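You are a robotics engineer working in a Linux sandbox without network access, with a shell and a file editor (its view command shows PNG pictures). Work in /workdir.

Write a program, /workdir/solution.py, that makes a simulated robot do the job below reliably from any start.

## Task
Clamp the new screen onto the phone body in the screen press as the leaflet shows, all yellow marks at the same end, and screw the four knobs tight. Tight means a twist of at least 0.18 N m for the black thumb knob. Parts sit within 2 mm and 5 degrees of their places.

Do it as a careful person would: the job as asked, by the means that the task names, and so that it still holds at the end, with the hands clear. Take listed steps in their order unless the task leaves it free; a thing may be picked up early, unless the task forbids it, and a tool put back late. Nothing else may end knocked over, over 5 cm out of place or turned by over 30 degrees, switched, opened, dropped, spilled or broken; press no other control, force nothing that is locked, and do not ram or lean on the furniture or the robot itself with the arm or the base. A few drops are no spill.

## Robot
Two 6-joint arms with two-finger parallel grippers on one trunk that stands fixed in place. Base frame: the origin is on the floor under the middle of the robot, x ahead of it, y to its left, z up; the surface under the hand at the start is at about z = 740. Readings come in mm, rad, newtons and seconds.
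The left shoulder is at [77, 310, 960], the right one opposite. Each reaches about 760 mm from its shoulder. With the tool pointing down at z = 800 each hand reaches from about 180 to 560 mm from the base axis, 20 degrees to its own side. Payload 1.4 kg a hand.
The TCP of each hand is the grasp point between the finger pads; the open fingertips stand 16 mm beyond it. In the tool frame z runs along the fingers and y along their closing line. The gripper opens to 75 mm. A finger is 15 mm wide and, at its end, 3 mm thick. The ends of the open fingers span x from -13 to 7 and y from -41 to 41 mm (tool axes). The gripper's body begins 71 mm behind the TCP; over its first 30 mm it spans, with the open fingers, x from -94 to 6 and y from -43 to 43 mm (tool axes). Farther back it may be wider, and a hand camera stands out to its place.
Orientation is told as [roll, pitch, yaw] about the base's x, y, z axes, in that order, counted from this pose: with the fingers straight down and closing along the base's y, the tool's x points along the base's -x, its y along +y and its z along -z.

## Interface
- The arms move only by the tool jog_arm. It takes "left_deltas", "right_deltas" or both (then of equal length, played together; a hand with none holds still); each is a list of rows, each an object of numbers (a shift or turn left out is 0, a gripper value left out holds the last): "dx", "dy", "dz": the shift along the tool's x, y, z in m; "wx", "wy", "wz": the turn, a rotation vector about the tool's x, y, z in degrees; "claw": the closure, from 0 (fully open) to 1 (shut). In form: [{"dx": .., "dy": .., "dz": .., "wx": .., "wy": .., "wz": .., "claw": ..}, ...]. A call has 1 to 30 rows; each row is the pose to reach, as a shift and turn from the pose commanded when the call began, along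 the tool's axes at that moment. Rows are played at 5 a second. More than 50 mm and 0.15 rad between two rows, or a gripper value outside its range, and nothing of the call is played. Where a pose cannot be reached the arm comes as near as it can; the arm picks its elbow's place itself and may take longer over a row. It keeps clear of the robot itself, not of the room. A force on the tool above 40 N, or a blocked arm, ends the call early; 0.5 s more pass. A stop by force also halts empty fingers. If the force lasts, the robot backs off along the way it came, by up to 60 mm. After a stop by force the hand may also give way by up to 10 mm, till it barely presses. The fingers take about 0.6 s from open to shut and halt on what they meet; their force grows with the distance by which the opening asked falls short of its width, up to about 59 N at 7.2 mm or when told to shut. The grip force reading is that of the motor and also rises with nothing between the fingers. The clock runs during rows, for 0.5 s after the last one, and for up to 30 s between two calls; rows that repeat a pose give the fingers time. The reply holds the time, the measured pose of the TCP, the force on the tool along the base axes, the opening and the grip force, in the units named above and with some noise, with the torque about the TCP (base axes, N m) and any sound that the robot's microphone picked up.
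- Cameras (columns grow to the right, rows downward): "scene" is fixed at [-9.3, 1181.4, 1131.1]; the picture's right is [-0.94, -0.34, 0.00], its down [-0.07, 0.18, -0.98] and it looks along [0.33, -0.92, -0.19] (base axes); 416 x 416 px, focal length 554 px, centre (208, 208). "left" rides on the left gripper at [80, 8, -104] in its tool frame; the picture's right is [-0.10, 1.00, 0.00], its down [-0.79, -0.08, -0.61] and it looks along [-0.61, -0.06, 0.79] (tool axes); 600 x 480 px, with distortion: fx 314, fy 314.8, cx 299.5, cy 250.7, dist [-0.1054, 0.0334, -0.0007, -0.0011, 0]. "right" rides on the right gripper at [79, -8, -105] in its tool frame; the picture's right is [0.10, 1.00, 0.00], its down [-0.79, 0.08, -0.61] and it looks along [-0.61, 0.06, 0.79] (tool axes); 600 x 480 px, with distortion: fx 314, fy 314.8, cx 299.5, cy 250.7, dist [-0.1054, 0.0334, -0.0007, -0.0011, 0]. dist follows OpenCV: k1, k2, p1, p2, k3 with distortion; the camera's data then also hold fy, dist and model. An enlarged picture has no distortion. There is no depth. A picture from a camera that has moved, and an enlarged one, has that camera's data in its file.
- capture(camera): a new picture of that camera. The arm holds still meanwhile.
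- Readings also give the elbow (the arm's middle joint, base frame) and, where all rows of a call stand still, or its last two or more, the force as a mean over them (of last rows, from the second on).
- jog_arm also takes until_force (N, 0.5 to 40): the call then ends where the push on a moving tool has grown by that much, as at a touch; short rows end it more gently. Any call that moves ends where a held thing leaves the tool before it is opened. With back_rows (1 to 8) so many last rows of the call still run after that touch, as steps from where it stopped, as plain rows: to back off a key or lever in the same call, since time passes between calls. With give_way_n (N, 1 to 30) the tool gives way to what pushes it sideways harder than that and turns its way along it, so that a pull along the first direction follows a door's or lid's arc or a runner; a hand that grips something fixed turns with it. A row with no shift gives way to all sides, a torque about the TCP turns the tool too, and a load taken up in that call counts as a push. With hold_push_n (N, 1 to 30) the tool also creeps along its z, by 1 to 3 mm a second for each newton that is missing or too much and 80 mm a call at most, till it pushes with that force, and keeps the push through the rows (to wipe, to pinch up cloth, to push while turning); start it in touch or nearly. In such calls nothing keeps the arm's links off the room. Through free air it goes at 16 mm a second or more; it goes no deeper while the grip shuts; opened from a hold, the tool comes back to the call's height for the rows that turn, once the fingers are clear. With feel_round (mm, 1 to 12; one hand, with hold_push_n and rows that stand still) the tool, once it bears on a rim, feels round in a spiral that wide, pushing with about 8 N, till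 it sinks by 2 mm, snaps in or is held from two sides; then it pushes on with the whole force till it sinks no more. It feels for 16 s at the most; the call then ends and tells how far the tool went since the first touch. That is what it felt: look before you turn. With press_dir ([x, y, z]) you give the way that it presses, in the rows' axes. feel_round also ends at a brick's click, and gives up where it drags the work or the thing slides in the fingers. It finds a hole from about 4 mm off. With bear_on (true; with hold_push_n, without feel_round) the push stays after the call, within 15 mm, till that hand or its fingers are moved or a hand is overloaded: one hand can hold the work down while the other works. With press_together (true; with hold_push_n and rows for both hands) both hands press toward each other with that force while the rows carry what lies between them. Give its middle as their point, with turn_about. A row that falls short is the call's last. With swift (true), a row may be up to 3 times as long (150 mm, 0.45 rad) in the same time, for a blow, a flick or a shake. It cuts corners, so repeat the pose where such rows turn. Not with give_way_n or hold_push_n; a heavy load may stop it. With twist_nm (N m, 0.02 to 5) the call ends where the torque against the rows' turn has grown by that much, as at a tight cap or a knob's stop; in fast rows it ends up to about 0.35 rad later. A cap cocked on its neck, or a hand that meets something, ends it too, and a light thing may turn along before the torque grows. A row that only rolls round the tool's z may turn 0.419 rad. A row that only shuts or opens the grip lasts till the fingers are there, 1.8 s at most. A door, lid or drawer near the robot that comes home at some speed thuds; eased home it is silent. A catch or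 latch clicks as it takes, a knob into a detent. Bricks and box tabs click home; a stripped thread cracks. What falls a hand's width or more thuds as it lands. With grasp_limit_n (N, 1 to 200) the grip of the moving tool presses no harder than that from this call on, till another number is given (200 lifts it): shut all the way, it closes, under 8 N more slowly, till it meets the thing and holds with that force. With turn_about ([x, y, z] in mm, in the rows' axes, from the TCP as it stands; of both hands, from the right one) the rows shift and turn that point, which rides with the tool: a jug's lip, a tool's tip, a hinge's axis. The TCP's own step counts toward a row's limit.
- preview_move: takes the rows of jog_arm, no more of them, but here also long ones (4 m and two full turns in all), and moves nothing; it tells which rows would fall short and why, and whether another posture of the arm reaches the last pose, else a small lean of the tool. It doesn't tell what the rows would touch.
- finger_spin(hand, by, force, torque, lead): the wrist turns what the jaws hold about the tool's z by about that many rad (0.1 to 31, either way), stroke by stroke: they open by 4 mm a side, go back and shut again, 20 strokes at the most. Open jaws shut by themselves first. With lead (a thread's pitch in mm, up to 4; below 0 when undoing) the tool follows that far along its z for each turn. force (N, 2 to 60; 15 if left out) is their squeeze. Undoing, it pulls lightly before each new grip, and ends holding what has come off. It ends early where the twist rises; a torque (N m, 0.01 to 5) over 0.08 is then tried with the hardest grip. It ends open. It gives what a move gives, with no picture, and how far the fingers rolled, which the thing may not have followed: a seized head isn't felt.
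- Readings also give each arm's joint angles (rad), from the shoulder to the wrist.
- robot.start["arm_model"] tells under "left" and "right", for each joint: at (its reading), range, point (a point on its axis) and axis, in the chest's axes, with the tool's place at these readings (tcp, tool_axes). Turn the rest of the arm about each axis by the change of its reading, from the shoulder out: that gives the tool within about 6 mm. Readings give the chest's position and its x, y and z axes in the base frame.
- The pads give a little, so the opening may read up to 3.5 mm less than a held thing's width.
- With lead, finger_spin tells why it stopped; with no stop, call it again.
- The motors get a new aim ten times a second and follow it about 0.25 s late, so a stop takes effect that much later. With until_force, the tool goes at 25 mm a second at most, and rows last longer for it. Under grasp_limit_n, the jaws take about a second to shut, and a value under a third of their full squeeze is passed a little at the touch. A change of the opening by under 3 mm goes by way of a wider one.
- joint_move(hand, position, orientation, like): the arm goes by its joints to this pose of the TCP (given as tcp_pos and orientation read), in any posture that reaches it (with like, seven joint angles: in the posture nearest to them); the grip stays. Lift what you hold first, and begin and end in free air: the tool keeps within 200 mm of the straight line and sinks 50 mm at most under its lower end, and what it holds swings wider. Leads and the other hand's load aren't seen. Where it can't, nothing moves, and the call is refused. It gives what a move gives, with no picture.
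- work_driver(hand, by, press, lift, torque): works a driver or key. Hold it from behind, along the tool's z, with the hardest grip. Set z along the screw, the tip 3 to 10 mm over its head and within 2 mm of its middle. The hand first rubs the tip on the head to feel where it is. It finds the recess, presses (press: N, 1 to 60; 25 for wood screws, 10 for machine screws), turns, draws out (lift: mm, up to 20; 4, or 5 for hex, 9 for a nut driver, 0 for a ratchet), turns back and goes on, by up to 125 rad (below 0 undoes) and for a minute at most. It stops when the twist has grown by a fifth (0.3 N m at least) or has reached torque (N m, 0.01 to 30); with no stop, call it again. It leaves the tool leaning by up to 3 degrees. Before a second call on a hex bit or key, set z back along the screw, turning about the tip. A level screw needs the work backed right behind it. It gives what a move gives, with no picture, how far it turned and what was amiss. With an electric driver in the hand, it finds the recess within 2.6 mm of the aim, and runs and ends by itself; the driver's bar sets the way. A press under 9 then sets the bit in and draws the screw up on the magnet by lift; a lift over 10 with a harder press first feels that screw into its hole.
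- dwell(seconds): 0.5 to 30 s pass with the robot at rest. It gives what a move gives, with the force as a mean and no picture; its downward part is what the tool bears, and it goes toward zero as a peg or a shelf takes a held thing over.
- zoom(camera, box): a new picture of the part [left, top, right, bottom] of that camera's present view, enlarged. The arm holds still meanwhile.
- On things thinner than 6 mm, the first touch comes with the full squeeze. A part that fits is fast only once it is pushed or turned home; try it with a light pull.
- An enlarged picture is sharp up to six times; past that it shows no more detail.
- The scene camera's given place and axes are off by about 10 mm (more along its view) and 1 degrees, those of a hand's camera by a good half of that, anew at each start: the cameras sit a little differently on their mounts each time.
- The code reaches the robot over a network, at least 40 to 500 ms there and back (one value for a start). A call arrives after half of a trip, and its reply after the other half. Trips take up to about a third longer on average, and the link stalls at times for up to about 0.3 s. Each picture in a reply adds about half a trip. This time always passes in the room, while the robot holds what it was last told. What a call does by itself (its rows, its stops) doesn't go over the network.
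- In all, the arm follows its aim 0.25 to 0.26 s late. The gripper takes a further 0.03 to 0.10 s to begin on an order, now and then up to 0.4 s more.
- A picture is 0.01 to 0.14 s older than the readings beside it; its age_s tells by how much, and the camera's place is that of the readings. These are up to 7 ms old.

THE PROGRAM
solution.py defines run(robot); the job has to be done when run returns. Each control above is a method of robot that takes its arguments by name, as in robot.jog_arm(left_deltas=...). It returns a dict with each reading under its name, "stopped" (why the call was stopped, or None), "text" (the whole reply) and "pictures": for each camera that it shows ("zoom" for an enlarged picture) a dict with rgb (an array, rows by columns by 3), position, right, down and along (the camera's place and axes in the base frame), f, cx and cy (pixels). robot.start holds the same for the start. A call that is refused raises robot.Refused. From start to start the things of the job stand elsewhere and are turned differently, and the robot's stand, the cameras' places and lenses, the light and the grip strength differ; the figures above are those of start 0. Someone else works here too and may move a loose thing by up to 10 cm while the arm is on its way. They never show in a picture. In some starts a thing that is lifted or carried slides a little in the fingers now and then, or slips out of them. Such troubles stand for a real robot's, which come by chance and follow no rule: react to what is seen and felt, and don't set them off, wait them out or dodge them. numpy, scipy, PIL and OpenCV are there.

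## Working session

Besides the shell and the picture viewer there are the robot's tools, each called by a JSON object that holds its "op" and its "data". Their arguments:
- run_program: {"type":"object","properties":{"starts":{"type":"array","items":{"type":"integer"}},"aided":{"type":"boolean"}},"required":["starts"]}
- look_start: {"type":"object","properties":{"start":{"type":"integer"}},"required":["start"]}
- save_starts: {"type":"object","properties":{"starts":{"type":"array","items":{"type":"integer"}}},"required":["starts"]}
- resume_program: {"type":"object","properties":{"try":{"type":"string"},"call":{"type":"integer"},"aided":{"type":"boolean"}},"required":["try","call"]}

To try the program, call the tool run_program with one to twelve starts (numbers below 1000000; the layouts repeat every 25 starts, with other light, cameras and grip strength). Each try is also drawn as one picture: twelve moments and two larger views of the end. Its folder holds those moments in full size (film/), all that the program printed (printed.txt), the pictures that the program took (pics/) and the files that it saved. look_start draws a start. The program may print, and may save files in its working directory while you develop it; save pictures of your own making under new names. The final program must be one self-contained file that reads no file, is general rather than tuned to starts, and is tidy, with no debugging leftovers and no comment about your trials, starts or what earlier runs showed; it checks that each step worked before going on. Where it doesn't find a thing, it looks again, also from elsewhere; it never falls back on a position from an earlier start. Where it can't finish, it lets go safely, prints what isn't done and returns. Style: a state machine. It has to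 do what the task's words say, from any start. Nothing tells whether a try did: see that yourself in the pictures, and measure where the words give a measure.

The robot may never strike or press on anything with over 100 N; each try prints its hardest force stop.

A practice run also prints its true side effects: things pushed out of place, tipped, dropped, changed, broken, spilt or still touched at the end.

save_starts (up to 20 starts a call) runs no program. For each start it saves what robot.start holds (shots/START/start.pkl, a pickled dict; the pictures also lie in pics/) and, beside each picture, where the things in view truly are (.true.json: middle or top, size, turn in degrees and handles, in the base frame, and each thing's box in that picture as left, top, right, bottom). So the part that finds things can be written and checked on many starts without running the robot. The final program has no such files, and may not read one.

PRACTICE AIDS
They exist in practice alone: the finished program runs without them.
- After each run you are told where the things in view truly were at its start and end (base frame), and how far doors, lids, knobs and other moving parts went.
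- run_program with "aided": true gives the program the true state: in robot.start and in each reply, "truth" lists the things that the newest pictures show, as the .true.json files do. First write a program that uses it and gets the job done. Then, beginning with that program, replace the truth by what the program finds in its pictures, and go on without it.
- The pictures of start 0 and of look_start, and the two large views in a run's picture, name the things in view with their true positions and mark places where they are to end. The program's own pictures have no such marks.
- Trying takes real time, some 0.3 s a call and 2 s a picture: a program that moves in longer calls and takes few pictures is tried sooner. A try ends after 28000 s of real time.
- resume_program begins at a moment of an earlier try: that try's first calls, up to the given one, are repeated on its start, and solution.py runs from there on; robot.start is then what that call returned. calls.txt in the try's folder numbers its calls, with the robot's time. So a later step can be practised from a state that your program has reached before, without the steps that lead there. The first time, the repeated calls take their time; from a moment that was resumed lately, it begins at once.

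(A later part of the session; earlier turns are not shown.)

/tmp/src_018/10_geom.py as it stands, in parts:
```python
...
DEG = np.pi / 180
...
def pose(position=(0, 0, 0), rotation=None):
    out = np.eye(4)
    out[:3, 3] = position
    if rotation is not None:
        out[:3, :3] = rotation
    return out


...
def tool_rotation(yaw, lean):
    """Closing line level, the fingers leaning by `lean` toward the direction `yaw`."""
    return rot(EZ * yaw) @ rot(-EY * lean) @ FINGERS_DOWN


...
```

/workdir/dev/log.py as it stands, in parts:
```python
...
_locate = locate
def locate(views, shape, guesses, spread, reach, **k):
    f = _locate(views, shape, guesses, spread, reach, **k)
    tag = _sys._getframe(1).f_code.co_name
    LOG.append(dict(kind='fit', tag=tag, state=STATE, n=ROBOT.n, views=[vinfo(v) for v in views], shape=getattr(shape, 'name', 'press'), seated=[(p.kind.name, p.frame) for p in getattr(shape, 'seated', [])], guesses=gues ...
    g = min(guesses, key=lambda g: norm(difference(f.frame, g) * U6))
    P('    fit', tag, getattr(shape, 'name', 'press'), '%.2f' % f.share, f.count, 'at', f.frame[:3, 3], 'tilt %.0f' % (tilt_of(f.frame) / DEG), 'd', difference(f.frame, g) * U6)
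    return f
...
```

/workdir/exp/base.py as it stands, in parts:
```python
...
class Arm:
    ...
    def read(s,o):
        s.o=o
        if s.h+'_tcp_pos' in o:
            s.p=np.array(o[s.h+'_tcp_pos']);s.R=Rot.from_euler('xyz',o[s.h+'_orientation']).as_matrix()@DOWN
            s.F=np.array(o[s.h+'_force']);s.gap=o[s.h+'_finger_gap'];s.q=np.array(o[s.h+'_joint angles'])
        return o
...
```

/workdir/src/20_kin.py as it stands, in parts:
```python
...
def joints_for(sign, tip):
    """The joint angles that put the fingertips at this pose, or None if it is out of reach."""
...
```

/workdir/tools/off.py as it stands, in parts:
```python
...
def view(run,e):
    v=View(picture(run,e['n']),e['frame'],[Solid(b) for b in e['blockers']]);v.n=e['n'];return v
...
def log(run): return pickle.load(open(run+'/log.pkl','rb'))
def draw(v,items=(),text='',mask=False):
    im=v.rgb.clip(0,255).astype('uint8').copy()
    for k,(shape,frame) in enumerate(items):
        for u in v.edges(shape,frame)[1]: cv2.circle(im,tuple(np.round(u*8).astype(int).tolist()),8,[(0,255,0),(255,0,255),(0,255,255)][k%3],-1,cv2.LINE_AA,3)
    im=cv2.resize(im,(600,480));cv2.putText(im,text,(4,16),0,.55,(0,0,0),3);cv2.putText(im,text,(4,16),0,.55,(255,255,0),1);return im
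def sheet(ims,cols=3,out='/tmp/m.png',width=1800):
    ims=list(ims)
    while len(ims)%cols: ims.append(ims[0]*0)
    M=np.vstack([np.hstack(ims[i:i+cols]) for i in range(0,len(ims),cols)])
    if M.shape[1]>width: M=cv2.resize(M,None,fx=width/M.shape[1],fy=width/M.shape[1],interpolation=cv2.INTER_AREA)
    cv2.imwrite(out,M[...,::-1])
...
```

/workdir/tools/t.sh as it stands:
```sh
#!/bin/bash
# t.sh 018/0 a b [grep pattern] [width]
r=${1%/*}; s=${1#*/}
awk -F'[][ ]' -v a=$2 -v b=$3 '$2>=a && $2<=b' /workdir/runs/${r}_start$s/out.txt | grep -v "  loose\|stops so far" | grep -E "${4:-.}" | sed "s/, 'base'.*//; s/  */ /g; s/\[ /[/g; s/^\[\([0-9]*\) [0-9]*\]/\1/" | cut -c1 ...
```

{"op": "run_program", "data": {"starts": [1,2,7,9,11,12,13,17,18,20,21,24], "aided": true}}

```text
start 1: the program ran to its end; ended at 926 s after 471 calls; force stops 0; side effects: none; picture: runs/020_start1/film.png
truly, at the start (base frame, mm): red silicone pad middle [600.0, 230.0, 757.0], turned -90.0 degrees; purple phone body middle [600.0, 328.0, 758.0], turned -90.0 degrees; new black screen middle [600.0, -30.0, 756.0], turned -90.0 degrees; padded press plate middle [600.0, -128.0, 760.0], turned -90.0 degrees; blue clamp bar middle [253.0, 208.0, 745.0], turned -142.0 degrees; blue clamp bar middle [435.0, 340.0, 753.0], turned 95.0 degrees; white nylon collar middle [502.0, 226.0, 752.0], turned -162.0 degrees; white nylon collar middle [499.0, -122.0, 752.0], turned -143.0 degrees; white nylon collar middle [654.0, -243.0, 744.0], turned -30.0 degrees; white nylon collar middle [543.0, -193.0, 752.0], turned 169.0 degrees; black thumb knob middle [373.0, 67.0, 747.0], turned 101.0 degrees; black thumb knob middle [360.0, 18.0, 747.0], turned -62.0 degrees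; black thumb knob middle [332.0, -72.0, 747.0], turned 150.0 degrees; black thumb knob middle [355.0, -169.0, 747.0], turned 66.0 degrees; screen press base middle [538.0, 100.0, 779.0], turned -90.0 degrees; beige work board middle [538.0, 100.0, 747.0], turned -90.0 degrees
truly, at the end (base frame, mm): red silicone pad middle [600.0, 230.0, 757.0], turned -90.0 degrees; purple phone body middle [600.0, 328.0, 758.0], turned -90.0 degrees; new black screen middle [600.0, -30.0, 756.0], turned -90.0 degrees; padded press plate middle [600.0, -128.0, 760.0], turned -90.0 degrees; blue clamp bar middle [253.0, 208.0, 745.0], turned -142.0 degrees; blue clamp bar middle [435.0, 340.0, 753.0], turned 95.0 degrees; white nylon collar middle [502.0, 226.0, 752.0], turned -162.0 degrees; white nylon collar middle [499.0, -122.0, 752.0], turned -143.0 degrees; white nylon collar middle [654.0, -243.0, 744.0], turned -30.0 degrees; black thumb knob middle [373.0, 67.0, 747.0], turned 101.0 degrees; black thumb knob middle [360.0, 18.0, 747.0], turned -62.0 degrees; black thumb knob middle [332.0, -72.0, 747.0], turned 150.0 degrees; black thumb knob middle [355.0, -169.0, 747.0], turned 66.0 degrees
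calls 471 sim 926 wall 1563 cpu 245 setbacks 40 undone 14

start 2: the program ran to its end; ended at 897 s after 475 calls; force stops 0; side effects: none; picture: runs/020_start2/film.png
truly, at the start (base frame, mm): red silicone pad middle [600.0, 230.0, 757.0], turned -90.0 degrees; purple phone body middle [600.0, 328.0, 758.0], turned -90.0 degrees; new black screen middle [600.0, -30.0, 756.0], turned -90.0 degrees; padded press plate middle [600.0, -128.0, 760.0], turned -90.0 degrees; blue clamp bar middle [340.0, -49.0, 745.0], turned 52.0 degrees; blue clamp bar middle [457.0, 247.0, 753.0], turned -76.0 degrees; white nylon collar middle [341.0, -239.0, 744.0], turned -95.0 degrees; white nylon collar middle [346.0, 95.0, 744.0], turned 124.0 degrees; white nylon collar middle [657.0, 28.0, 752.0], turned 30.0 degrees; white nylon collar middle [462.0, -240.0, 744.0], turned 74.0 degrees; black thumb knob middle [440.0, -12.0, 755.0], turned -90.0 degrees; black thumb knob middle [460.0, -61.0, 755.0], turned 176.0 degrees; black thumb knob middle [389.0, -127.0, 752.0], turned 109.0 degrees; black thumb knob middle [337.0, -169.0, 747.0], turned -115.0 degrees; screen press base middle [538.0, 100.0, 779.0], turned -90.0 degrees
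truly, at the end (base frame, mm): red silicone pad middle [600.0, 230.0, 757.0], turned -90.0 degrees; purple phone body middle [600.0, 328.0, 758.0], turned -90.0 degrees; new black screen middle [600.0, -30.0, 756.0], turned -90.0 degrees; padded press plate middle [600.0, -128.0, 760.0], turned -90.0 degrees; blue clamp bar middle [340.0, -49.0, 745.0], turned 52.0 degrees; blue clamp bar middle [457.0, 247.0, 753.0], turned -76.0 degrees; white nylon collar middle [341.0, -239.0, 744.0], turned -95.0 degrees; white nylon collar middle [657.0, 28.0, 752.0], turned 30.0 degrees; white nylon collar middle [462.0, -240.0, 744.0], turned 74.0 degrees; black thumb knob middle [440.0, -12.0, 755.0], turned -90.0 degrees; black thumb knob middle [460.0, -61.0, 755.0], turned 176.0 degrees; black thumb knob middle [389.0, -127.0, 752.0], turned 109.0 degrees; black thumb knob middle [337.0, -169.0, 747.0], turned -115.0 degrees; screen press base middle [538.0, 100.0, 779.0], turned -90.0 degrees; beige work board middle [538.0, 100.0, 747.0], turned -90.0 degrees
calls 475 sim 897 wall 1594 cpu 247 setbacks 40 undone 14

start 7: the program ran to its end; ended at 938 s after 471 calls; force stops 0; side effects: none; picture: runs/020_start7/film.png
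truly, at the start (base frame, mm): red silicone pad middle [600.0, 230.0, 757.0], turned -90.0 degrees; purple phone body middle [600.0, 328.0, 758.0], turned -90.0 degrees; new black screen middle [600.0, -30.0, 756.0], turned -90.0 degrees; padded press plate middle [600.0, -128.0, 760.0], turned -90.0 degrees; blue clamp bar middle [370.0, 192.0, 750.0], turned -139.0 degrees; blue clamp bar middle [334.0, 61.0, 745.0], turned -113.0 degrees; white nylon collar middle [389.0, 279.0, 744.0], turned -25.0 degrees; white nylon collar middle [320.0, -218.0, 744.0], turned 76.0 degrees; white nylon collar middle [578.0, -198.0, 752.0], turned 34.0 degrees; white nylon collar middle [489.0, -262.0, 744.0], turned -166.0 degrees; black thumb knob middle [440.0, -12.0, 755.0], turned -90.0 degrees; black thumb knob middle [395.0, -82.0, 751.0], turned -35.0 degrees; black thumb knob middle [456.0, -131.0, 755.0], turned 139.0 degrees; black thumb knob middle [435.0, -239.0, 747.0], turned 132.0 degrees; screen press base middle [538.0, 100.0, 779.0], turned -90.0 degrees; beige work board middle [538.0, 100.0, 747.0], turned -90.0 degrees
truly, at the end (base frame, mm): red silicone pad middle [600.0, 230.0, 757.0], turned -90.0 degrees; purple phone body middle [600.0, 328.0, 758.0], turned -90.0 degrees; new black screen middle [600.0, -30.0, 756.0], turned -90.0 degrees; padded press plate middle [600.0, -128.0, 760.0], turned -90.0 degrees; blue clamp bar middle [370.0, 192.0, 750.0], turned -139.0 degrees; blue clamp bar middle [334.0, 61.0, 745.0], turned -113.0 degrees; white nylon collar middle [389.0, 279.0, 744.0], turned -25.0 degrees; white nylon collar middle [320.0, -218.0, 744.0], turned 76.0 degrees; white nylon collar middle [489.0, -262.0, 744.0], turned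 -166.0 degrees; black thumb knob middle [440.0, -12.0, 755.0], turned -90.0 degrees; black thumb knob middle [395.0, -82.0, 751.0], turned -35.0 degrees; black thumb knob middle [456.0, -131.0, 755.0], turned 139.0 degrees; black thumb knob middle [435.0, -239.0, 747.0], turned 132.0 degrees
calls 471 sim 938 wall 1576 cpu 243 setbacks 40 undone 14

start 9: the program ran to its end; ended at 1005 s after 471 calls; force stops 0; side effects: none; picture: runs/020_start9/film.png
truly, at the start (base frame, mm): red silicone pad middle [600.0, 230.0, 757.0], turned -90.0 degrees; purple phone body middle [600.0, 328.0, 758.0], turned -90.0 degrees; new black screen middle [600.0, -30.0, 756.0], turned -90.0 degrees; padded press plate middle [600.0, -128.0, 760.0], turned -90.0 degrees; blue clamp bar middle [335.0, 232.0, 745.0], turned -13.0 degrees; blue clamp bar middle [392.0, 366.0, 750.0], turned 101.0 degrees; white nylon collar middle [391.0, 137.0, 744.0], turned -128.0 degrees; white nylon collar middle [499.0, -231.0, 747.0], turned 177.0 degrees; white nylon collar middle [462.0, -313.0, 744.0], turned 36.0 degrees; white nylon collar middle [479.0, -47.0, 752.0], turned -55.0 degrees; black thumb knob middle [315.0, -59.0, 747.0], turned -9.0 degrees; black thumb knob middle [467.0, -93.0, 755.0], turned -111.0 degrees; black thumb knob middle [234.0, -23.0, 747.0], turned 106.0 degrees; black thumb knob middle [433.0, -258.0, 747.0], turned 38.0 degrees; screen press base middle [538.0, 100.0, 779.0], turned -90.0 degrees; beige work board middle [538.0, 100.0, 747.0], turned -90.0 degrees
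truly, at the end (base frame, mm): red silicone pad middle [600.0, 230.0, 757.0], turned -90.0 degrees; purple phone body middle [600.0, 328.0, 758.0], turned -90.0 degrees; new black screen middle [600.0, -30.0, 756.0], turned -90.0 degrees; padded press plate middle [600.0, -128.0, 760.0], turned -90.0 degrees; blue clamp bar middle [335.0, 232.0, 745.0], turned -13.0 degrees; blue clamp bar middle [392.0, 366.0, 750.0], turned 101.0 degrees; white nylon collar middle [391.0, 137.0, 744.0], turned -128.0 degrees; white nylon collar middle [462.0, -313.0, 744.0], turned 36.0 degrees; white nylon collar middle [479.0, -47.0, 752.0], turned -55.0 degrees; black thumb knob middle [315.0, -59.0, 747.0], turned -9.0 degrees; black thumb knob middle [467.0, -93.0, 755.0], turned -111.0 degrees; black thumb knob middle [234.0, -23.0, 747.0], turned 106.0 degrees; black thumb knob middle [433.0, -258.0, 747.0], turned 38.0 degrees
calls 471 sim 1005 wall 1624 cpu 249 setbacks 40 undone 14

start 11: the program ran to its end; ended at 942 s after 471 calls; force stops 0; side effects: none; picture: runs/020_start11/film.png
truly, at the start (base frame, mm): red silicone pad middle [600.0, 280.0, 757.0], turned -90.0 degrees; purple phone body middle [600.0, 378.0, 758.0], turned -90.0 degrees; new black screen middle [600.0, 20.0, 756.0], turned -90.0 degrees; padded press plate middle [600.0, -78.0, 760.0], turned -90.0 degrees; blue clamp bar middle [421.0, 315.0, 753.0], turned 13.0 degrees; blue clamp bar middle [391.0, 419.0, 750.0], turned -78.0 degrees; white nylon collar middle [392.0, -110.0, 747.0], turned -84.0 degrees; white nylon collar middle [338.0, -181.0, 744.0], turned 13.0 degrees; white nylon collar middle [322.0, 179.0, 744.0], turned -56.0 degrees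; white nylon collar middle [405.0, -144.0, 752.0], turned -109.0 degrees; black thumb knob middle [352.0, 36.0, 747.0], turned -175.0 degrees; black thumb knob middle [440.0, 17.0, 755.0], turned 117.0 degrees; black thumb knob middle [396.0, -65.0, 751.0], turned -79.0 degrees; black thumb knob middle [563.0, -169.0, 755.0], turned 136.0 degrees; screen press base middle [538.0, 150.0, 779.0], turned -90.0 degrees; beige work board middle [538.0, 150.0, 747.0], turned -90.0 degrees
truly, at the end (base frame, mm): red silicone pad middle [600.0, 280.0, 757.0], turned -90.0 degrees; purple phone body middle [600.0, 378.0, 758.0], turned -90.0 degrees; new black screen middle [600.0, 20.0, 756.0], turned -90.0 degrees; padded press plate middle [600.0, -78.0, 760.0], turned -90.0 degrees; blue clamp bar middle [421.0, 315.0, 753.0], turned 13.0 degrees; blue clamp bar middle [391.0, 419.0, 750.0], turned -78.0 degrees; white nylon collar middle [392.0, -110.0, 747.0], turned -84.0 degrees; white nylon collar middle [338.0, -181.0, 744.0], turned 13.0 degrees; white nylon collar middle [322.0, 179.0, 744.0], turned -56.0 degrees; white nylon collar middle [405.0, -144.0, 752.0], turned -109.0 degrees; black thumb knob middle [352.0, 36.0, 747.0], turned -175.0 degrees; black thumb knob middle [440.0, 17.0, 755.0], turned 117.0 degrees; black thumb knob middle [396.0, -65.0, 751.0], turned -79.0 degrees; black thumb knob middle [563.0, -169.0, 755.0], turned 136.0 degrees; screen press base middle [538.0, 150.0, 779.0], turned -90.0 degrees; beige work board middle [538.0, 150.0, 747.0], turned -90.0 degrees
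calls 471 sim 942 wall 1589 cpu 245 setbacks 40 undone 14

start 12: the program ran to its end; ended at 1028 s after 471 calls; force stops 0; side effects: none; picture: runs/020_start12/film.png
truly, at the start (base frame, mm): red silicone pad middle [600.0, 230.0, 757.0], turned -90.0 degrees; purple phone body middle [600.0, 328.0, 758.0], turned -90.0 degrees; new black screen middle [600.0, -30.0, 756.0], turned -90.0 degrees; padded press plate middle [600.0, -128.0, 760.0], turned -90.0 degrees; blue clamp bar middle [495.0, 339.0, 753.0], turned -95.0 degrees; blue clamp bar middle [410.0, 288.0, 753.0], turned 117.0 degrees; white nylon collar middle [429.0, -34.0, 752.0], turned 131.0 degrees; white nylon collar middle [412.0, 47.0, 752.0], turned 0.0 degrees; white nylon collar middle [549.0, -213.0, 752.0], turned -5.0 degrees; white nylon collar middle [337.0, -202.0, 744.0], turned -85.0 degrees; black thumb knob middle [356.0, -7.0, 747.0], turned -65.0 degrees; black thumb knob middle [304.0, -14.0, 747.0], turned -87.0 degrees; black thumb knob middle [326.0, -87.0, 747.0], turned -174.0 degrees; black thumb knob middle [385.0, -137.0, 752.0], turned -113.0 degrees; screen press base middle [538.0, 100.0, 779.0], turned -90.0 degrees; beige work board middle [538.0, 100.0, 747.0], turned -90.0 degrees
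truly, at the end (base frame, mm): red silicone pad middle [600.0, 230.0, 757.0], turned -90.0 degrees; purple phone body middle [600.0, 328.0, 758.0], turned -90.0 degrees; new black screen middle [600.0, -30.0, 756.0], turned -90.0 degrees; padded press plate middle [600.0, -128.0, 760.0], turned -90.0 degrees; blue clamp bar middle [495.0, 339.0, 753.0], turned -95.0 degrees; blue clamp bar middle [410.0, 288.0, 753.0], turned 117.0 degrees; white nylon collar middle [429.0, -34.0, 752.0], turned 131.0 degrees; white nylon collar middle [412.0, 47.0, 752.0], turned 0.0 degrees; white nylon collar middle [337.0, -202.0, 744.0], turned -85.0 degrees; black thumb knob middle [356.0, -7.0, 747.0], turned -65.0 degrees; black thumb knob middle [304.0, -14.0, 747.0], turned -87.0 degrees; black thumb knob middle [326.0, -87.0, 747.0], turned -174.0 degrees; black thumb knob middle [385.0, -137.0, 752.0], turned -113.0 degrees; screen press base middle [538.0, 100.0, 779.0], turned -90.0 degrees
calls 471 sim 1028 wall 1680 cpu 247 setbacks 40 undone 14

start 13: the program ran to its end; ended at 1057 s after 473 calls; force stops 0; side effects: none; picture: runs/020_start13/film.png
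truly, at the start (base frame, mm): red silicone pad middle [600.0, 230.0, 757.0], turned -90.0 degrees; purple phone body middle [600.0, 328.0, 758.0], turned -90.0 degrees; new black screen middle [600.0, -30.0, 756.0], turned -90.0 degrees; padded press plate middle [600.0, -128.0, 760.0], turned -90.0 degrees; blue clamp bar middle [460.0, 334.0, 753.0], turned -5.0 degrees; blue clamp bar middle [303.0, 234.0, 745.0], turned 50.0 degrees; white nylon collar middle [371.0, 104.0, 744.0], turned -165.0 degrees; white nylon collar middle [661.0, 42.0, 752.0], turned -83.0 degrees; white nylon collar middle [320.0, -201.0, 744.0], turned 75.0 degrees; white nylon collar middle [394.0, -19.0, 747.0], turned -87.0 degrees; black thumb knob middle [377.0, 53.0, 747.0], turned 92.0 degrees; black thumb knob middle [460.0, -14.0, 755.0], turned 86.0 degrees; black thumb knob middle [337.0, -135.0, 747.0], turned 53.0 degrees; black thumb knob middle [427.0, -195.0, 755.0], turned 56.0 degrees; screen press base middle [538.0, 100.0, 779.0], turned -90.0 degrees; beige work board middle [538.0, 100.0, 747.0], turned -90.0 degrees
truly, at the end (base frame, mm): red silicone pad middle [600.0, 230.0, 757.0], turned -90.0 degrees; purple phone body middle [600.0, 328.0, 758.0], turned -90.0 degrees; new black screen middle [600.0, -30.0, 756.0], turned -90.0 degrees; padded press plate middle [600.0, -128.0, 760.0], turned -90.0 degrees; blue clamp bar middle [460.0, 334.0, 753.0], turned -5.0 degrees; blue clamp bar middle [303.0, 234.0, 745.0], turned 50.0 degrees; white nylon collar middle [371.0, 104.0, 744.0], turned -165.0 degrees; white nylon collar middle [661.0, 42.0, 752.0], turned -83.0 degrees; white nylon collar middle [320.0, -201.0, 744.0], turned 75.0 degrees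; white nylon collar middle [394.0, -19.0, 747.0], turned -87.0 degrees; black thumb knob middle [377.0, 53.0, 747.0], turned 92.0 degrees; black thumb knob middle [460.0, -14.0, 755.0], turned 86.0 degrees; black thumb knob middle [337.0, -135.0, 747.0], turned 53.0 degrees; black thumb knob middle [427.0, -195.0, 755.0], turned 56.0 degrees; screen press base middle [538.0, 100.0, 779.0], turned -90.0 degrees; beige work board middle [538.0, 100.0, 747.0], turned -90.0 degrees
calls 473 sim 1056 wall 1654 cpu 247 setbacks 40 undone 14

start 17: the program ran to its end; ended at 978 s after 471 calls; force stops 0; side effects: none; picture: runs/020_start17/film.png
truly, at the start (base frame, mm): red silicone pad middle [600.0, 180.0, 757.0], turned -90.0 degrees; purple phone body middle [600.0, 278.0, 758.0], turned -90.0 degrees; new black screen middle [600.0, -80.0, 756.0], turned -90.0 degrees; padded press plate middle [600.0, -178.0, 760.0], turned -90.0 degrees; blue clamp bar middle [329.0, 163.0, 745.0], turned 179.0 degrees; blue clamp bar middle [358.0, 65.0, 750.0], turned 169.0 degrees; white nylon collar middle [374.0, -11.0, 744.0], turned 57.0 degrees; white nylon collar middle [302.0, -109.0, 744.0], turned 80.0 degrees; white nylon collar middle [535.0, -363.0, 744.0], turned 113.0 degrees; white nylon collar middle [473.0, -289.0, 744.0], turned 67.0 degrees; black thumb knob middle [480.0, -78.0, 755.0], turned -123.0 degrees; black thumb knob middle [353.0, -111.0, 747.0], turned -152.0 degrees; black thumb knob middle [473.0, -191.0, 755.0], turned 132.0 degrees; black thumb knob middle [393.0, -302.0, 747.0], turned 135.0 degrees; screen press base middle [538.0, 50.0, 779.0], turned -90.0 degrees; beige work board middle [538.0,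 50.0, 747.0], turned -90.0 degrees
truly, at the end (base frame, mm): red silicone pad middle [600.0, 180.0, 757.0], turned -90.0 degrees; purple phone body middle [600.0, 278.0, 758.0], turned -90.0 degrees; new black screen middle [600.0, -80.0, 756.0], turned -90.0 degrees; padded press plate middle [600.0, -178.0, 760.0], turned -90.0 degrees; blue clamp bar middle [329.0, 163.0, 745.0], turned 179.0 degrees; blue clamp bar middle [358.0, 65.0, 750.0], turned 169.0 degrees; white nylon collar middle [374.0, -11.0, 744.0], turned 57.0 degrees; white nylon collar middle [302.0, -109.0, 744.0], turned 80.0 degrees; white nylon collar middle [535.0, -363.0, 744.0], turned 113.0 degrees; white nylon collar middle [473.0, -289.0, 744.0], turned 67.0 degrees; black thumb knob middle [480.0, -78.0, 755.0], turned -123.0 degrees; black thumb knob middle [353.0, -111.0, 747.0], turned -152.0 degrees; black thumb knob middle [473.0, -191.0, 755.0], turned 132.0 degrees; black thumb knob middle [393.0, -302.0, 747.0], turned 135.0 degrees
calls 471 sim 978 wall 1567 cpu 240 setbacks 40 undone 14

start 18: the program ran to its end; ended at 445 s after 323 calls; force stops 0; side effects: none; picture: runs/020_start18/film.png
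truly, at the start (base frame, mm): red silicone pad middle [600.0, 230.0, 757.0], turned -90.0 degrees; purple phone body middle [600.0, 328.0, 758.0], turned -90.0 degrees; new black screen middle [600.0, -30.0, 756.0], turned -90.0 degrees; padded press plate middle [600.0, -128.0, 760.0], turned -90.0 degrees; blue clamp bar middle [386.0, 313.0, 751.0], turned 23.0 degrees; blue clamp bar middle [356.0, 189.0, 749.0], turned 154.0 degrees; white nylon collar middle [296.0, -93.0, 744.0], turned 43.0 degrees; white nylon collar middle [522.0, -236.0, 744.0], turned 38.0 degrees; white nylon collar middle [689.0, -36.0, 744.0], turned -34.0 degrees; white nylon collar middle [424.0, -167.0, 752.0], turned 101.0 degrees; black thumb knob middle [480.0, -29.0, 755.0], turned 31.0 degrees; black thumb knob middle [320.0, -22.0, 747.0], turned -154.0 degrees; black thumb knob middle [416.0, -117.0, 755.0], turned 81.0 degrees; black thumb knob middle [437.0, -284.0, 747.0], turned 4.0 degrees; screen press base middle [538.0, 100.0, 779.0], turned -90.0 degrees; beige work board middle [538.0, 100.0, 747.0], turned -90.0 degrees
truly, at the end (base frame, mm): red silicone pad middle [600.0, 230.0, 757.0], turned -90.0 degrees; purple phone body middle [600.0, 328.0, 758.0], turned -90.0 degrees; new black screen middle [600.0, -30.0, 756.0], turned -90.0 degrees; padded press plate middle [600.0, -128.0, 760.0], turned -90.0 degrees; blue clamp bar middle [386.0, 313.0, 751.0], turned 23.0 degrees; blue clamp bar middle [356.0, 189.0, 749.0], turned 154.0 degrees; white nylon collar middle [296.0, -93.0, 744.0], turned 43.0 degrees; white nylon collar middle [522.0, -236.0, 744.0], turned 38.0 degrees; white nylon collar middle [689.0, -36.0, 744.0], turned -34.0 degrees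; white nylon collar middle [424.0, -167.0, 752.0], turned 101.0 degrees; black thumb knob middle [480.0, -29.0, 755.0], turned 31.0 degrees; black thumb knob middle [320.0, -22.0, 747.0], turned -154.0 degrees; black thumb knob middle [416.0, -117.0, 755.0], turned 81.0 degrees; black thumb knob middle [437.0, -284.0, 747.0], turned 4.0 degrees; screen press base middle [538.0, 100.0, 779.0], turned -90.0 degrees
calls 323 sim 445 wall 513 cpu 6 setbacks 40 undone 14

start 20: the program ran to its end; ended at 919 s after 491 calls; force stops 0; side effects: none; picture: runs/020_start20/film.png
truly, at the start (base frame, mm): red silicone pad middle [650.0, 280.0, 757.0], turned -90.0 degrees; purple phone body middle [650.0, 378.0, 758.0], turned -90.0 degrees; new black screen middle [650.0, 20.0, 756.0], turned -90.0 degrees; padded press plate middle [650.0, -78.0, 760.0], turned -90.0 degrees; blue clamp bar middle [423.0, 269.0, 749.0], turned 67.0 degrees; blue clamp bar middle [481.0, 434.0, 753.0], turned 163.0 degrees; white nylon collar middle [503.0, -187.0, 744.0], turned 25.0 degrees; white nylon collar middle [460.0, -152.0, 752.0], turned 108.0 degrees; white nylon collar middle [461.0, -201.0, 744.0], turned -143.0 degrees; white nylon collar middle [527.0, 56.0, 752.0], turned 53.0 degrees; black thumb knob middle [329.0, 143.0, 747.0], turned -66.0 degrees; black thumb knob middle [481.0, 24.0, 755.0], turned -95.0 degrees; black thumb knob middle [490.0, -76.0, 755.0], turned -90.0 degrees; black thumb knob middle [382.0, -142.0, 747.0], turned -51.0 degrees; screen press base middle [588.0, 150.0, 779.0], turned -90.0 degrees; beige work board middle [588.0, 150.0, 747.0], turned -90.0 degrees
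truly, at the end (base frame, mm): red silicone pad middle [650.0, 280.0, 757.0], turned -90.0 degrees; purple phone body middle [650.0, 378.0, 758.0], turned -90.0 degrees; new black screen middle [650.0, 20.0, 756.0], turned -90.0 degrees; padded press plate middle [650.0, -78.0, 760.0], turned -90.0 degrees; blue clamp bar middle [423.0, 269.0, 749.0], turned 67.0 degrees; blue clamp bar middle [481.0, 434.0, 753.0], turned 163.0 degrees; white nylon collar middle [503.0, -187.0, 744.0], turned 25.0 degrees; white nylon collar middle [460.0, -152.0, 752.0], turned 108.0 degrees; white nylon collar middle [461.0, -201.0, 744.0], turned -143.0 degrees; white nylon collar middle [527.0, 56.0, 752.0], turned 53.0 degrees; black thumb knob middle [481.0, 24.0, 755.0], turned -95.0 degrees; black thumb knob middle [490.0, -76.0, 755.0], turned -90.0 degrees; black thumb knob middle [382.0, -142.0, 747.0], turned -51.0 degrees; screen press base middle [588.0, 150.0, 779.0], turned -90.0 degrees
calls 491 sim 919 wall 1586 cpu 244 setbacks 40 undone 14

start 21: the program ran to its end; ended at 919 s after 471 calls; force stops 0; side effects: none; picture: runs/020_start21/film.png
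truly, at the start (base frame, mm): red silicone pad middle [600.0, 230.0, 757.0], turned -90.0 degrees; purple phone body middle [600.0, 328.0, 758.0], turned -90.0 degrees; new black screen middle [600.0, -30.0, 756.0], turned -90.0 degrees; padded press plate middle [600.0, -128.0, 760.0], turned -90.0 degrees; blue clamp bar middle [412.0, 354.0, 753.0], turned 8.0 degrees; blue clamp bar middle [371.0, 167.0, 750.0], turned -39.0 degrees; white nylon collar middle [376.0, 36.0, 744.0], turned -169.0 degrees; white nylon collar middle [474.0, 187.0, 752.0], turned 72.0 degrees; white nylon collar middle [415.0, -259.0, 744.0], turned -147.0 degrees; white nylon collar middle [240.0, -93.0, 744.0], turned -15.0 degrees; black thumb knob middle [394.0, -50.0, 749.0], turned 128.0 degrees; black thumb knob middle [303.0, -30.0, 747.0], turned -2.0 degrees; black thumb knob middle [443.0, -110.0, 755.0], turned -92.0 degrees; black thumb knob middle [414.0, -185.0, 755.0], turned 90.0 degrees; screen press base middle [538.0, 100.0, 779.0], turned -90.0 degrees; beige work board middle [538.0, 100.0, 747.0], turned -90.0 degrees
truly, at the end (base frame, mm): red silicone pad middle [600.0, 230.0, 757.0], turned -90.0 degrees; purple phone body middle [600.0, 328.0, 758.0], turned -90.0 degrees; new black screen middle [600.0, -30.0, 756.0], turned -90.0 degrees; padded press plate middle [600.0, -128.0, 760.0], turned -90.0 degrees; blue clamp bar middle [412.0, 354.0, 753.0], turned 8.0 degrees; blue clamp bar middle [371.0, 167.0, 750.0], turned -39.0 degrees; white nylon collar middle [376.0, 36.0, 744.0], turned -169.0 degrees; white nylon collar middle [474.0, 187.0, 752.0], turned 72.0 degrees; white nylon collar middle [415.0, -259.0, 744.0], turned -147.0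 degrees; white nylon collar middle [240.0, -93.0, 744.0], turned -15.0 degrees; black thumb knob middle [394.0, -50.0, 749.0], turned 128.0 degrees; black thumb knob middle [303.0, -30.0, 747.0], turned -2.0 degrees; black thumb knob middle [443.0, -110.0, 755.0], turned -92.0 degrees; black thumb knob middle [414.0, -185.0, 755.0], turned 90.0 degrees
calls 471 sim 919 wall 1559 cpu 241 setbacks 40 undone 14

start 24: the program ran to its end; ended at 888 s after 472 calls; force stops 0; side effects: none; picture: runs/020_start24/film.png
truly, at the start (base frame, mm): red silicone pad middle [600.0, 230.0, 757.0], turned -90.0 degrees; purple phone body middle [600.0, 328.0, 758.0], turned -90.0 degrees; new black screen middle [600.0, -30.0, 756.0], turned -90.0 degrees; padded press plate middle [600.0, -128.0, 760.0], turned -90.0 degrees; blue clamp bar middle [493.0, 280.0, 753.0], turned -90.0 degrees; blue clamp bar middle [608.0, 414.0, 753.0], turned -178.0 degrees; white nylon collar middle [405.0, -66.0, 752.0], turned 96.0 degrees; white nylon collar middle [477.0, -146.0, 752.0], turned 110.0 degrees; white nylon collar middle [337.0, 1.0, 744.0], turned -79.0 degrees; white nylon collar middle [428.0, -276.0, 744.0], turned 43.0 degrees; black thumb knob middle [416.0, 52.0, 755.0], turned -83.0 degrees; black thumb knob middle [439.0, -5.0, 755.0], turned 163.0 degrees; black thumb knob middle [394.0, -146.0, 749.0], turned 116.0 degrees; black thumb knob middle [391.0, -205.0, 752.0], turned -138.0 degrees; screen press base middle [538.0, 100.0, 779.0], turned -90.0 degrees; beige work board middle [538.0, 100.0, 747.0], turned -90.0 degrees
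truly, at the end (base frame, mm): red silicone pad middle [600.0, 230.0, 757.0], turned -90.0 degrees; purple phone body middle [600.0, 328.0, 758.0], turned -90.0 degrees; new black screen middle [600.0, -30.0, 756.0], turned -90.0 degrees; padded press plate middle [600.0, -128.0, 760.0], turned -90.0 degrees; blue clamp bar middle [493.0, 280.0, 753.0], turned -90.0 degrees; blue clamp bar middle [608.0, 414.0, 753.0], turned -178.0 degrees; white nylon collar middle [405.0, -66.0, 752.0], turned 96.0 degrees; white nylon collar middle [477.0, -146.0, 752.0], turned 110.0 degrees; white nylon collar middle [337.0, 1.0, 744.0], turned -79.0 degrees; white nylon collar middle [428.0, -276.0, 744.0], turned 43.0 degrees; black thumb knob middle [416.0, 52.0, 755.0], turned -83.0 degrees; black thumb knob middle [439.0, -5.0, 755.0], turned 163.0 degrees; black thumb knob middle [394.0, -146.0, 749.0], turned 116.0 degrees; black thumb knob middle [391.0, -205.0, 752.0], turned -138.0 degrees; screen press base middle [538.0, 100.0, 779.0], turned -90.0 degrees
calls 472 sim 888 wall 1503 cpu 236 setbacks 40 undone 14
```

```bash
cd /workdir; grep -h SETBACK runs/020_start*/out.txt | sed 's/^\[[0-9 ]*\]//' | sort | uniq -c | sort -rn | head; grep -m1 -A14 CRASH runs/020_start1/out.txt | cut -c1-160
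```

```text
    438  SETBACK MEASURE locate() takes 5 positional arguments but 6 were given
     41  SETBACK CALIBRATE 'NoneType' object is not subscriptable
      1  SETBACK CALIBRATE the right camera has too few good views of the press
[78 156] CRASH ^^^^^^^^^^^^^^^^^
  File "solution.py", line 768, in find_lie
    level_fit, tipped_fit = (locate(views, kind, [pose(middle - turn @ EZ * kind.height / 2, turn) for turn in turns],
    ^^^^^^^^^^^^^^^^^^^^^
  File "solution.py", line 768, in <genexpr>
    level_fit, tipped_fit = (locate(views, kind, [pose(middle - turn @ EZ * kind.height / 2, turn) for turn in turns],
                             ~~~~~~^^^^^^^^^^^^^^^^^^^^^^^^^^^^^^^^^^^^^^^^^^^^^^^^^^^^^^^^^^^^^^^^^^^^^^^^^^^^^^^^^^^
                                    spread_of(8, 6, tilt, 8), 20, keep)
                                    ^^^^^^^^^^^^^^^^^^^^^^^^^^^^^^^^^^^
TypeError: locate() takes 5 positional arguments but 6 were given

[78 156] SETBACK MEASURE locate() takes 5 positional arguments but 6 were given
[78 156] RECOVER red pad [601.  218.5 753.5]
[79 157]     set_gap tip [538.7 182.5 857. ] lag [-0.  2. -1. -1. -0. -0.] F [-0.7  1.2  0.2] gap 75.1
[84 167] CHOOSE red pad [601.  218.5 753.5]
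```

```bash
cd /workdir && sed -i 's/^def locate(views, shape, guesses, spread, reach, \*\*k):/def locate(views, shape, guesses, spread, reach, *a, **k):/; s/f = _locate(views, shape, guesses, spread, reach, \*\*k)/f = _locate(views, shape, guesses, spread, reach, *a, **k)/' dev/log.py; tools/t.sh 020/18 0 62 . 130 | head -40; grep -m1 -A12 CRASH runs/020_start18/out.txt | cut -c1-160; for s in 1 2 7 9 11 12 13 17 18 20 21 24; do echo $s $(awk -F'[][ ]' '$2<62' runs/020_start$s/out.txt | grep -E "fit (calibrate|spot_press)" | awk '{print substr($4,1,1) $6}' | sed 's/c0//' | tr '\n' ' '); done
```

```text
0 CALIBRATE 
8 CRASH ips
8 SETBACK CALIBRATE 'NoneType' object is not subscriptable
8 RECOVER 
8 CALIBRATE 
16 CRASH ips
16 SETBACK CALIBRATE 'NoneType' object is not subscriptable
16 RECOVER 
16 CALIBRATE 
24 CRASH ips
24 SETBACK CALIBRATE 'NoneType' object is not subscriptable
24 RECOVER 
24 CALIBRATE 
32 CRASH ips
32 SETBACK CALIBRATE 'NoneType' object is not subscriptable
32 RECOVER 
32 CALIBRATE 
40 CRASH ips
40 SETBACK CALIBRATE 'NoneType' object is not subscriptable
40 RECOVER 
40 CALIBRATE 
48 CRASH ips
48 SETBACK CALIBRATE 'NoneType' object is not subscriptable
48 RECOVER 
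48 CALIBRATE 
56 CRASH ips
56 SETBACK CALIBRATE 'NoneType' object is not subscriptable
56 RECOVER 
56 CALIBRATE 
[8 13] CRASH ips
    arm.travel(joints_for(arm.sign, pose((x, arm.sign * y, 940), tool_rotation(0, lean * DEG))), FULL_GAP)
    ~~~~~~~~~~^^^^^^^^^^^^^^^^^^^^^^^^^^^^^^^^^^^^^^^^^^^^^^^^^^^^^^^^^^^^^^^^^^^^^^^^^^^^^^^^^^^^^^^^^^^^
  File "solution.py", line 926, in travel
    up, down = raised(self.joints), raised(goal)[::-1]
                                    ~~~~~~^^^^^^
  File "solution.py", line 924, in raised
    return self.plumb(joints, max(z, forward(self.sign, joints)[2, 3]), 25)
                                     ~~~~~~~^^^^^^^^^^^^^^^^^^^
  File "solution.py", line 148, in forward
    turn = rot(EZ * joints[0])
                    ~~~~~~^^^
TypeError: 'NoneType' object is not subscriptable
1 s0.85 .75 .90 .81 .97 .79 .90 .84 .82 s0.74 s0.89 .73 .79 .71 .76 .86 .83 .85 .85
2 s0.73 .80 .91 .79 .80 .75 .81 .74 .90 s0.61 s0.48 s0.44 s0.33 s0.80 .70 .73 .71 .79 .85 .76 .82 .77
7 s0.78 .76 .92 .78 .78 .85 .73 .85 .87 s0.83 .68 .74 .67 .86 .78 .71 .82 .86
9 s0.77 .79 .92 .82 .84 .81 .75 .86 .83 s0.58 .80 .76 .84 .90 .78 .85 .81 .82
11 s0.89 .88 .73 .80 .80 .91 .85 .78 .82 s0.79 .80 .71 .85 .79 .88 .80 .77 .84
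12 s0.77 .77 .91 .81 .88 .79 .89 .77 .83 s0.81 .79 .76 .86 .86 .90 .86 .81 .81
13 s0.78 .74 .78 .86 .76 .87 .77 .70 .79 s0.65 s0.58 s0.54 s0.76 .78 .70 .85 .75 .80 .77 .85 .82
17 s0.75 .64 .51 .75 .68 .73 .75 .63 .70 s0.85 .77 .86 .80 .76 .89 .79 .81 .81
18
20 s0.85 .83 .76 .83 .82 .81 .85 .75 .83 s0.86 .80 .86 .78 s0.86 .90 .74 .78 .84 .76
21 s0.77 .83 .79 .80 .77 .84 .72 .89 .83 s0.78 .69 .77 .74 .75 .87 .78 .76 .76
24 s0.70 s0.72 .79 .80 .79 .75 .84 .68 .84 .71 s0.85 .83 .90 .72 .76 .82 .79 .86 .84
```

```bash
cd /workdir && python3 - <<'EOF'
exec(open('tools/off.py').read())
run='runs/020_start18'
L=[e for e in log(run) if e['kind']=='look'][:2]
vs=[view(run,e) for e in L]
red = cv2.GaussianBlur(np.max([v.rgb[..., 0] for v in vs], 0), (0, 0), 0.8)
dark = red < (np.median(red[:len(red) // 4]) + np.percentile(red, 4)) / 2
sheet([draw(v) for v in vs]+[cv2.resize(np.dstack([dark*255]*3).astype('uint8'),(600,480))],3,width=1350)
for x, y, lean in ((290, 420, 0), (270, 280, -10), (330, 200, -15), (330, 480, -15), (290, 350, 0)):
    print(joints_for(1, pose((x, y, 940), tool_rotation(0, lean * DEG))))
EOF
cat src/20_kin.py; tools/t.sh 020/20 0 62 'SETB|fit|CAL' 130 | tail -8
```

```text
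[0.41 0.12 1.79 1.23 0.   0.41]
[-0.07  0.13  1.83  1.35 -0.01 -0.07]
None
None
[0.18 0.05 1.87 1.22 0.   0.18]
# ---------------------------------------------------------------- the arm's build

SHOULDER_X, SHOULDER_Y, SHOULDER_Z, SHOULDER_OUT = 60.0, 300.0, 960.0, 20.0
UPPER_ARM, FOREARM, WRIST_LINK = 264.0, np.array([245.0, 0.0, 60.0]), 74.0
TIP_IN_TOOL = np.array([5.0, 0.0, 16.0])          # midway between the fingertips
TIP_FROM_WRIST = TIP_IN_TOOL + [44.0, 0.0, 166.3]
LONGEST_REACH = 511.0
JOINT_LOW = np.array([-2.0, -1.2, 0.25, -1.42, -1.42, -1.96])
JOINT_HIGH = np.array([2.0, 1.95, 2.75, 1.42, 1.42, 1.96])
TRUNK_X, SLAB_X, SLAB_Z = 140.0, 178.0, 875.0     # the hand has to stay ahead of the trunk and of the slab under the arms
FULL_GAP = 75.0
HEEL = np.array([-18.0, 0.0, -3.0])               # the far corner of a finger's end, from its tip
WEDGE_LEAN = 18 * DEG                             # at this lean a finger's wedge points straight down


def forward(sign, joints):
    """The pose of the fingertips (tool axes) of the left (sign 1) or right (-1) arm."""
    turn = rot(EZ * joints[0])
    point = np.array([SHOULDER_X, sign * SHOULDER_Y, SHOULDER_Z]) + turn @ EX * SHOULDER_OUT
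    for angle, link in ((joints[1], EZ * UPPER_ARM), (joints[2] - np.pi / 2, FOREARM), (joints[3], EX * WRIST_LINK)):
        turn = turn @ rot(EY * angle)
        point = point + turn @ link
    turn = turn @ rot(EZ * joints[4]) @ rot(EX * joints[5]) @ rot(EY * np.pi / 2)
    return pose(point + turn @ TIP_FROM_WRIST, turn)


def joints_for(sign, tip):
    """The joint angles that put the fingertips at this pose, or None if it is out of reach."""
    wrist = apply(tip, -TIP_FROM_WRIST) - [SHOULDER_X, sign * SHOULDER_Y, SHOULDER_Z]
    swing = heading(wrist)
    out, across, fingers = toward(swing), toward(swing + np.pi / 2), tip[:3, 2]
    pitch = np.arctan2(-fingers[2], fingers @ out)
    ahead = wrist @ out - SHOULDER_OUT - WRIST_LINK * np.cos(pitch)
    up = wrist[2] + WRIST_LINK * np.sin(pitch)
    reach, fore = np.hypot(ahead, up), norm(FOREARM)
    if not 100 < reach < LONGEST_REACH or trunk_room(tip) < 0:
        return None
    at_shoulder = np.arccos((UPPER_ARM ** 2 + reach ** 2 - fore ** 2) / (2 * UPPER_ARM * reach))
    at_elbow = np.arccos((UPPER_ARM ** 2 + fore ** 2 - reach ** 2) / (2 * UPPER_ARM * fore))
    shoulder = np.pi / 2 - np.arctan2(up, ahead) - at_shoulder
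    elbow = np.pi - at_elbow + np.arctan2(FOREARM[2], FOREARM[0])
    unrolled = np.cross(across, np.cos(pitch) * out - np.sin(pitch) * EZ)
    roll = np.arctan2(np.cross(unrolled, tip[:3, 0]) @ fingers, unrolled @ tip[:3, 0])
    joints = np.array([swing, shoulder, elbow, pitch - shoulder - elbow + np.pi / 2, np.arcsin(fingers @ across), roll])
    return joints if np.all((joints > JOINT_LOW) & (joints < JOINT_HIGH)) else None


def bearing(sign, point):
    return heading(point - np.array([SHOULDER_X, sign * SHOULDER_Y, 0]))


def nearest_joints(sign, tip, point, most_tilt):
    """The joints for a pose that may be tilted about a point to bring it within reach, and that tilt."""
    axis = toward(bearing(sign, point) - np.pi / 2)
    for tilt in np.arange(0, most_tilt + 1e-6, DEG):
        joints = joints_for(sign, turned_about(tip, point, axis * tilt))
        if joints is not None:
            return joints, tilt
    return None, most_tilt


def strain(joints):
    """How near the joints are to the ends of their ranges or the arm to being stretched out."""
    room = np.r_[joints - JOINT_LOW, JOINT_HIGH - joints]
    return float(np.sum(np.maximum(1 - room / 0.3, 0) ** 2) + 4 * max(1.1 - joints[2], 0) ** 2)


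def jacobian(sign, joints, point=(0, 0, 0)):
    here = forward(sign, joints) @ pose(point)
    return np.array([difference(forward(sign, joints + 1e-5 * step) @ pose(point), here) / 1e-5 for step in np.eye(6)]).T


@lru_cache(maxsize=None)
def hand_corners(gap):
    """The corners of both fingers, the gripper's body and the camera, from the fingertips in tool axes."""
    sections = ((0, -3, 3), (HEEL[2], HEEL[0], 3.5), (-24, -20, 7), (-74, -52, 26))      # z, far edge's x, thickness
    pieces = [[(x, side * (gap / 2 + y), z) for z, back, thick in pair for x in (back, 2) for y in (0, thick)]
              for side in (-1, 1) for pair in zip(sections, sections[1:])]
    pieces.append([(x, y, z) for z, x, y in product((-80, -150), (-99, 4), (-58, 58))])
    pieces.append([(x, y, z) for x, z in ((4, -121), (75, -106), (90, -121), (75, -136)) for y in (-22, 22)])
    return np.array(pieces, float)


@lru_cache(maxsize=None)
def hand_solids(gap):
    return [Solid.around(corners) for corners in hand_corners(gap)]


def trunk_room(tip):
    corners = apply(tip, hand_corners(0)[-2:])
    return (corners[..., 0] - np.where(corners[..., 2] < SLAB_Z, SLAB_X, TRUNK_X)).min()


39 CALIBRATE 
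50 fit spot_press press 0.86 370 at [587.6 141.7 759.5] tilt 1 d [9.6 -0.3 -0.5 0.4 0.5 -0.8]
52 fit calibrate press 0.90 385 at [591.2 142.8 759.4] tilt 1 d [-1.3 -0.3 -0.7 -0.6 -0.2 0.1]
54 fit calibrate press 0.74 318 at [591.1 143.9 760.1] tilt 1 d [0.2 -0.1 0.1 0.3 -0.5 0.2]
56 fit calibrate press 0.78 332 at [589.9 146.5 760.6] tilt 0 d [-0.2 2.7 0.6 -0.2 0. 0.4]
58 fit calibrate press 0.84 346 at [590.4 146.1 760.2] tilt 0 d [1.3 0.4 0.2 -0.1 -0.1 0.2]
60 fit calibrate press 0.76 324 at [590.2 146.8 759.2] tilt 1 d [1.4 0.6 -0.8 -0.5 -0.3 0.2]
62 fit calibrate press 0.81 346 at [589.5 146.2 759.4] tilt 0 d [0.3 0.1 -0.4 0.1 0.1 0. ]
```

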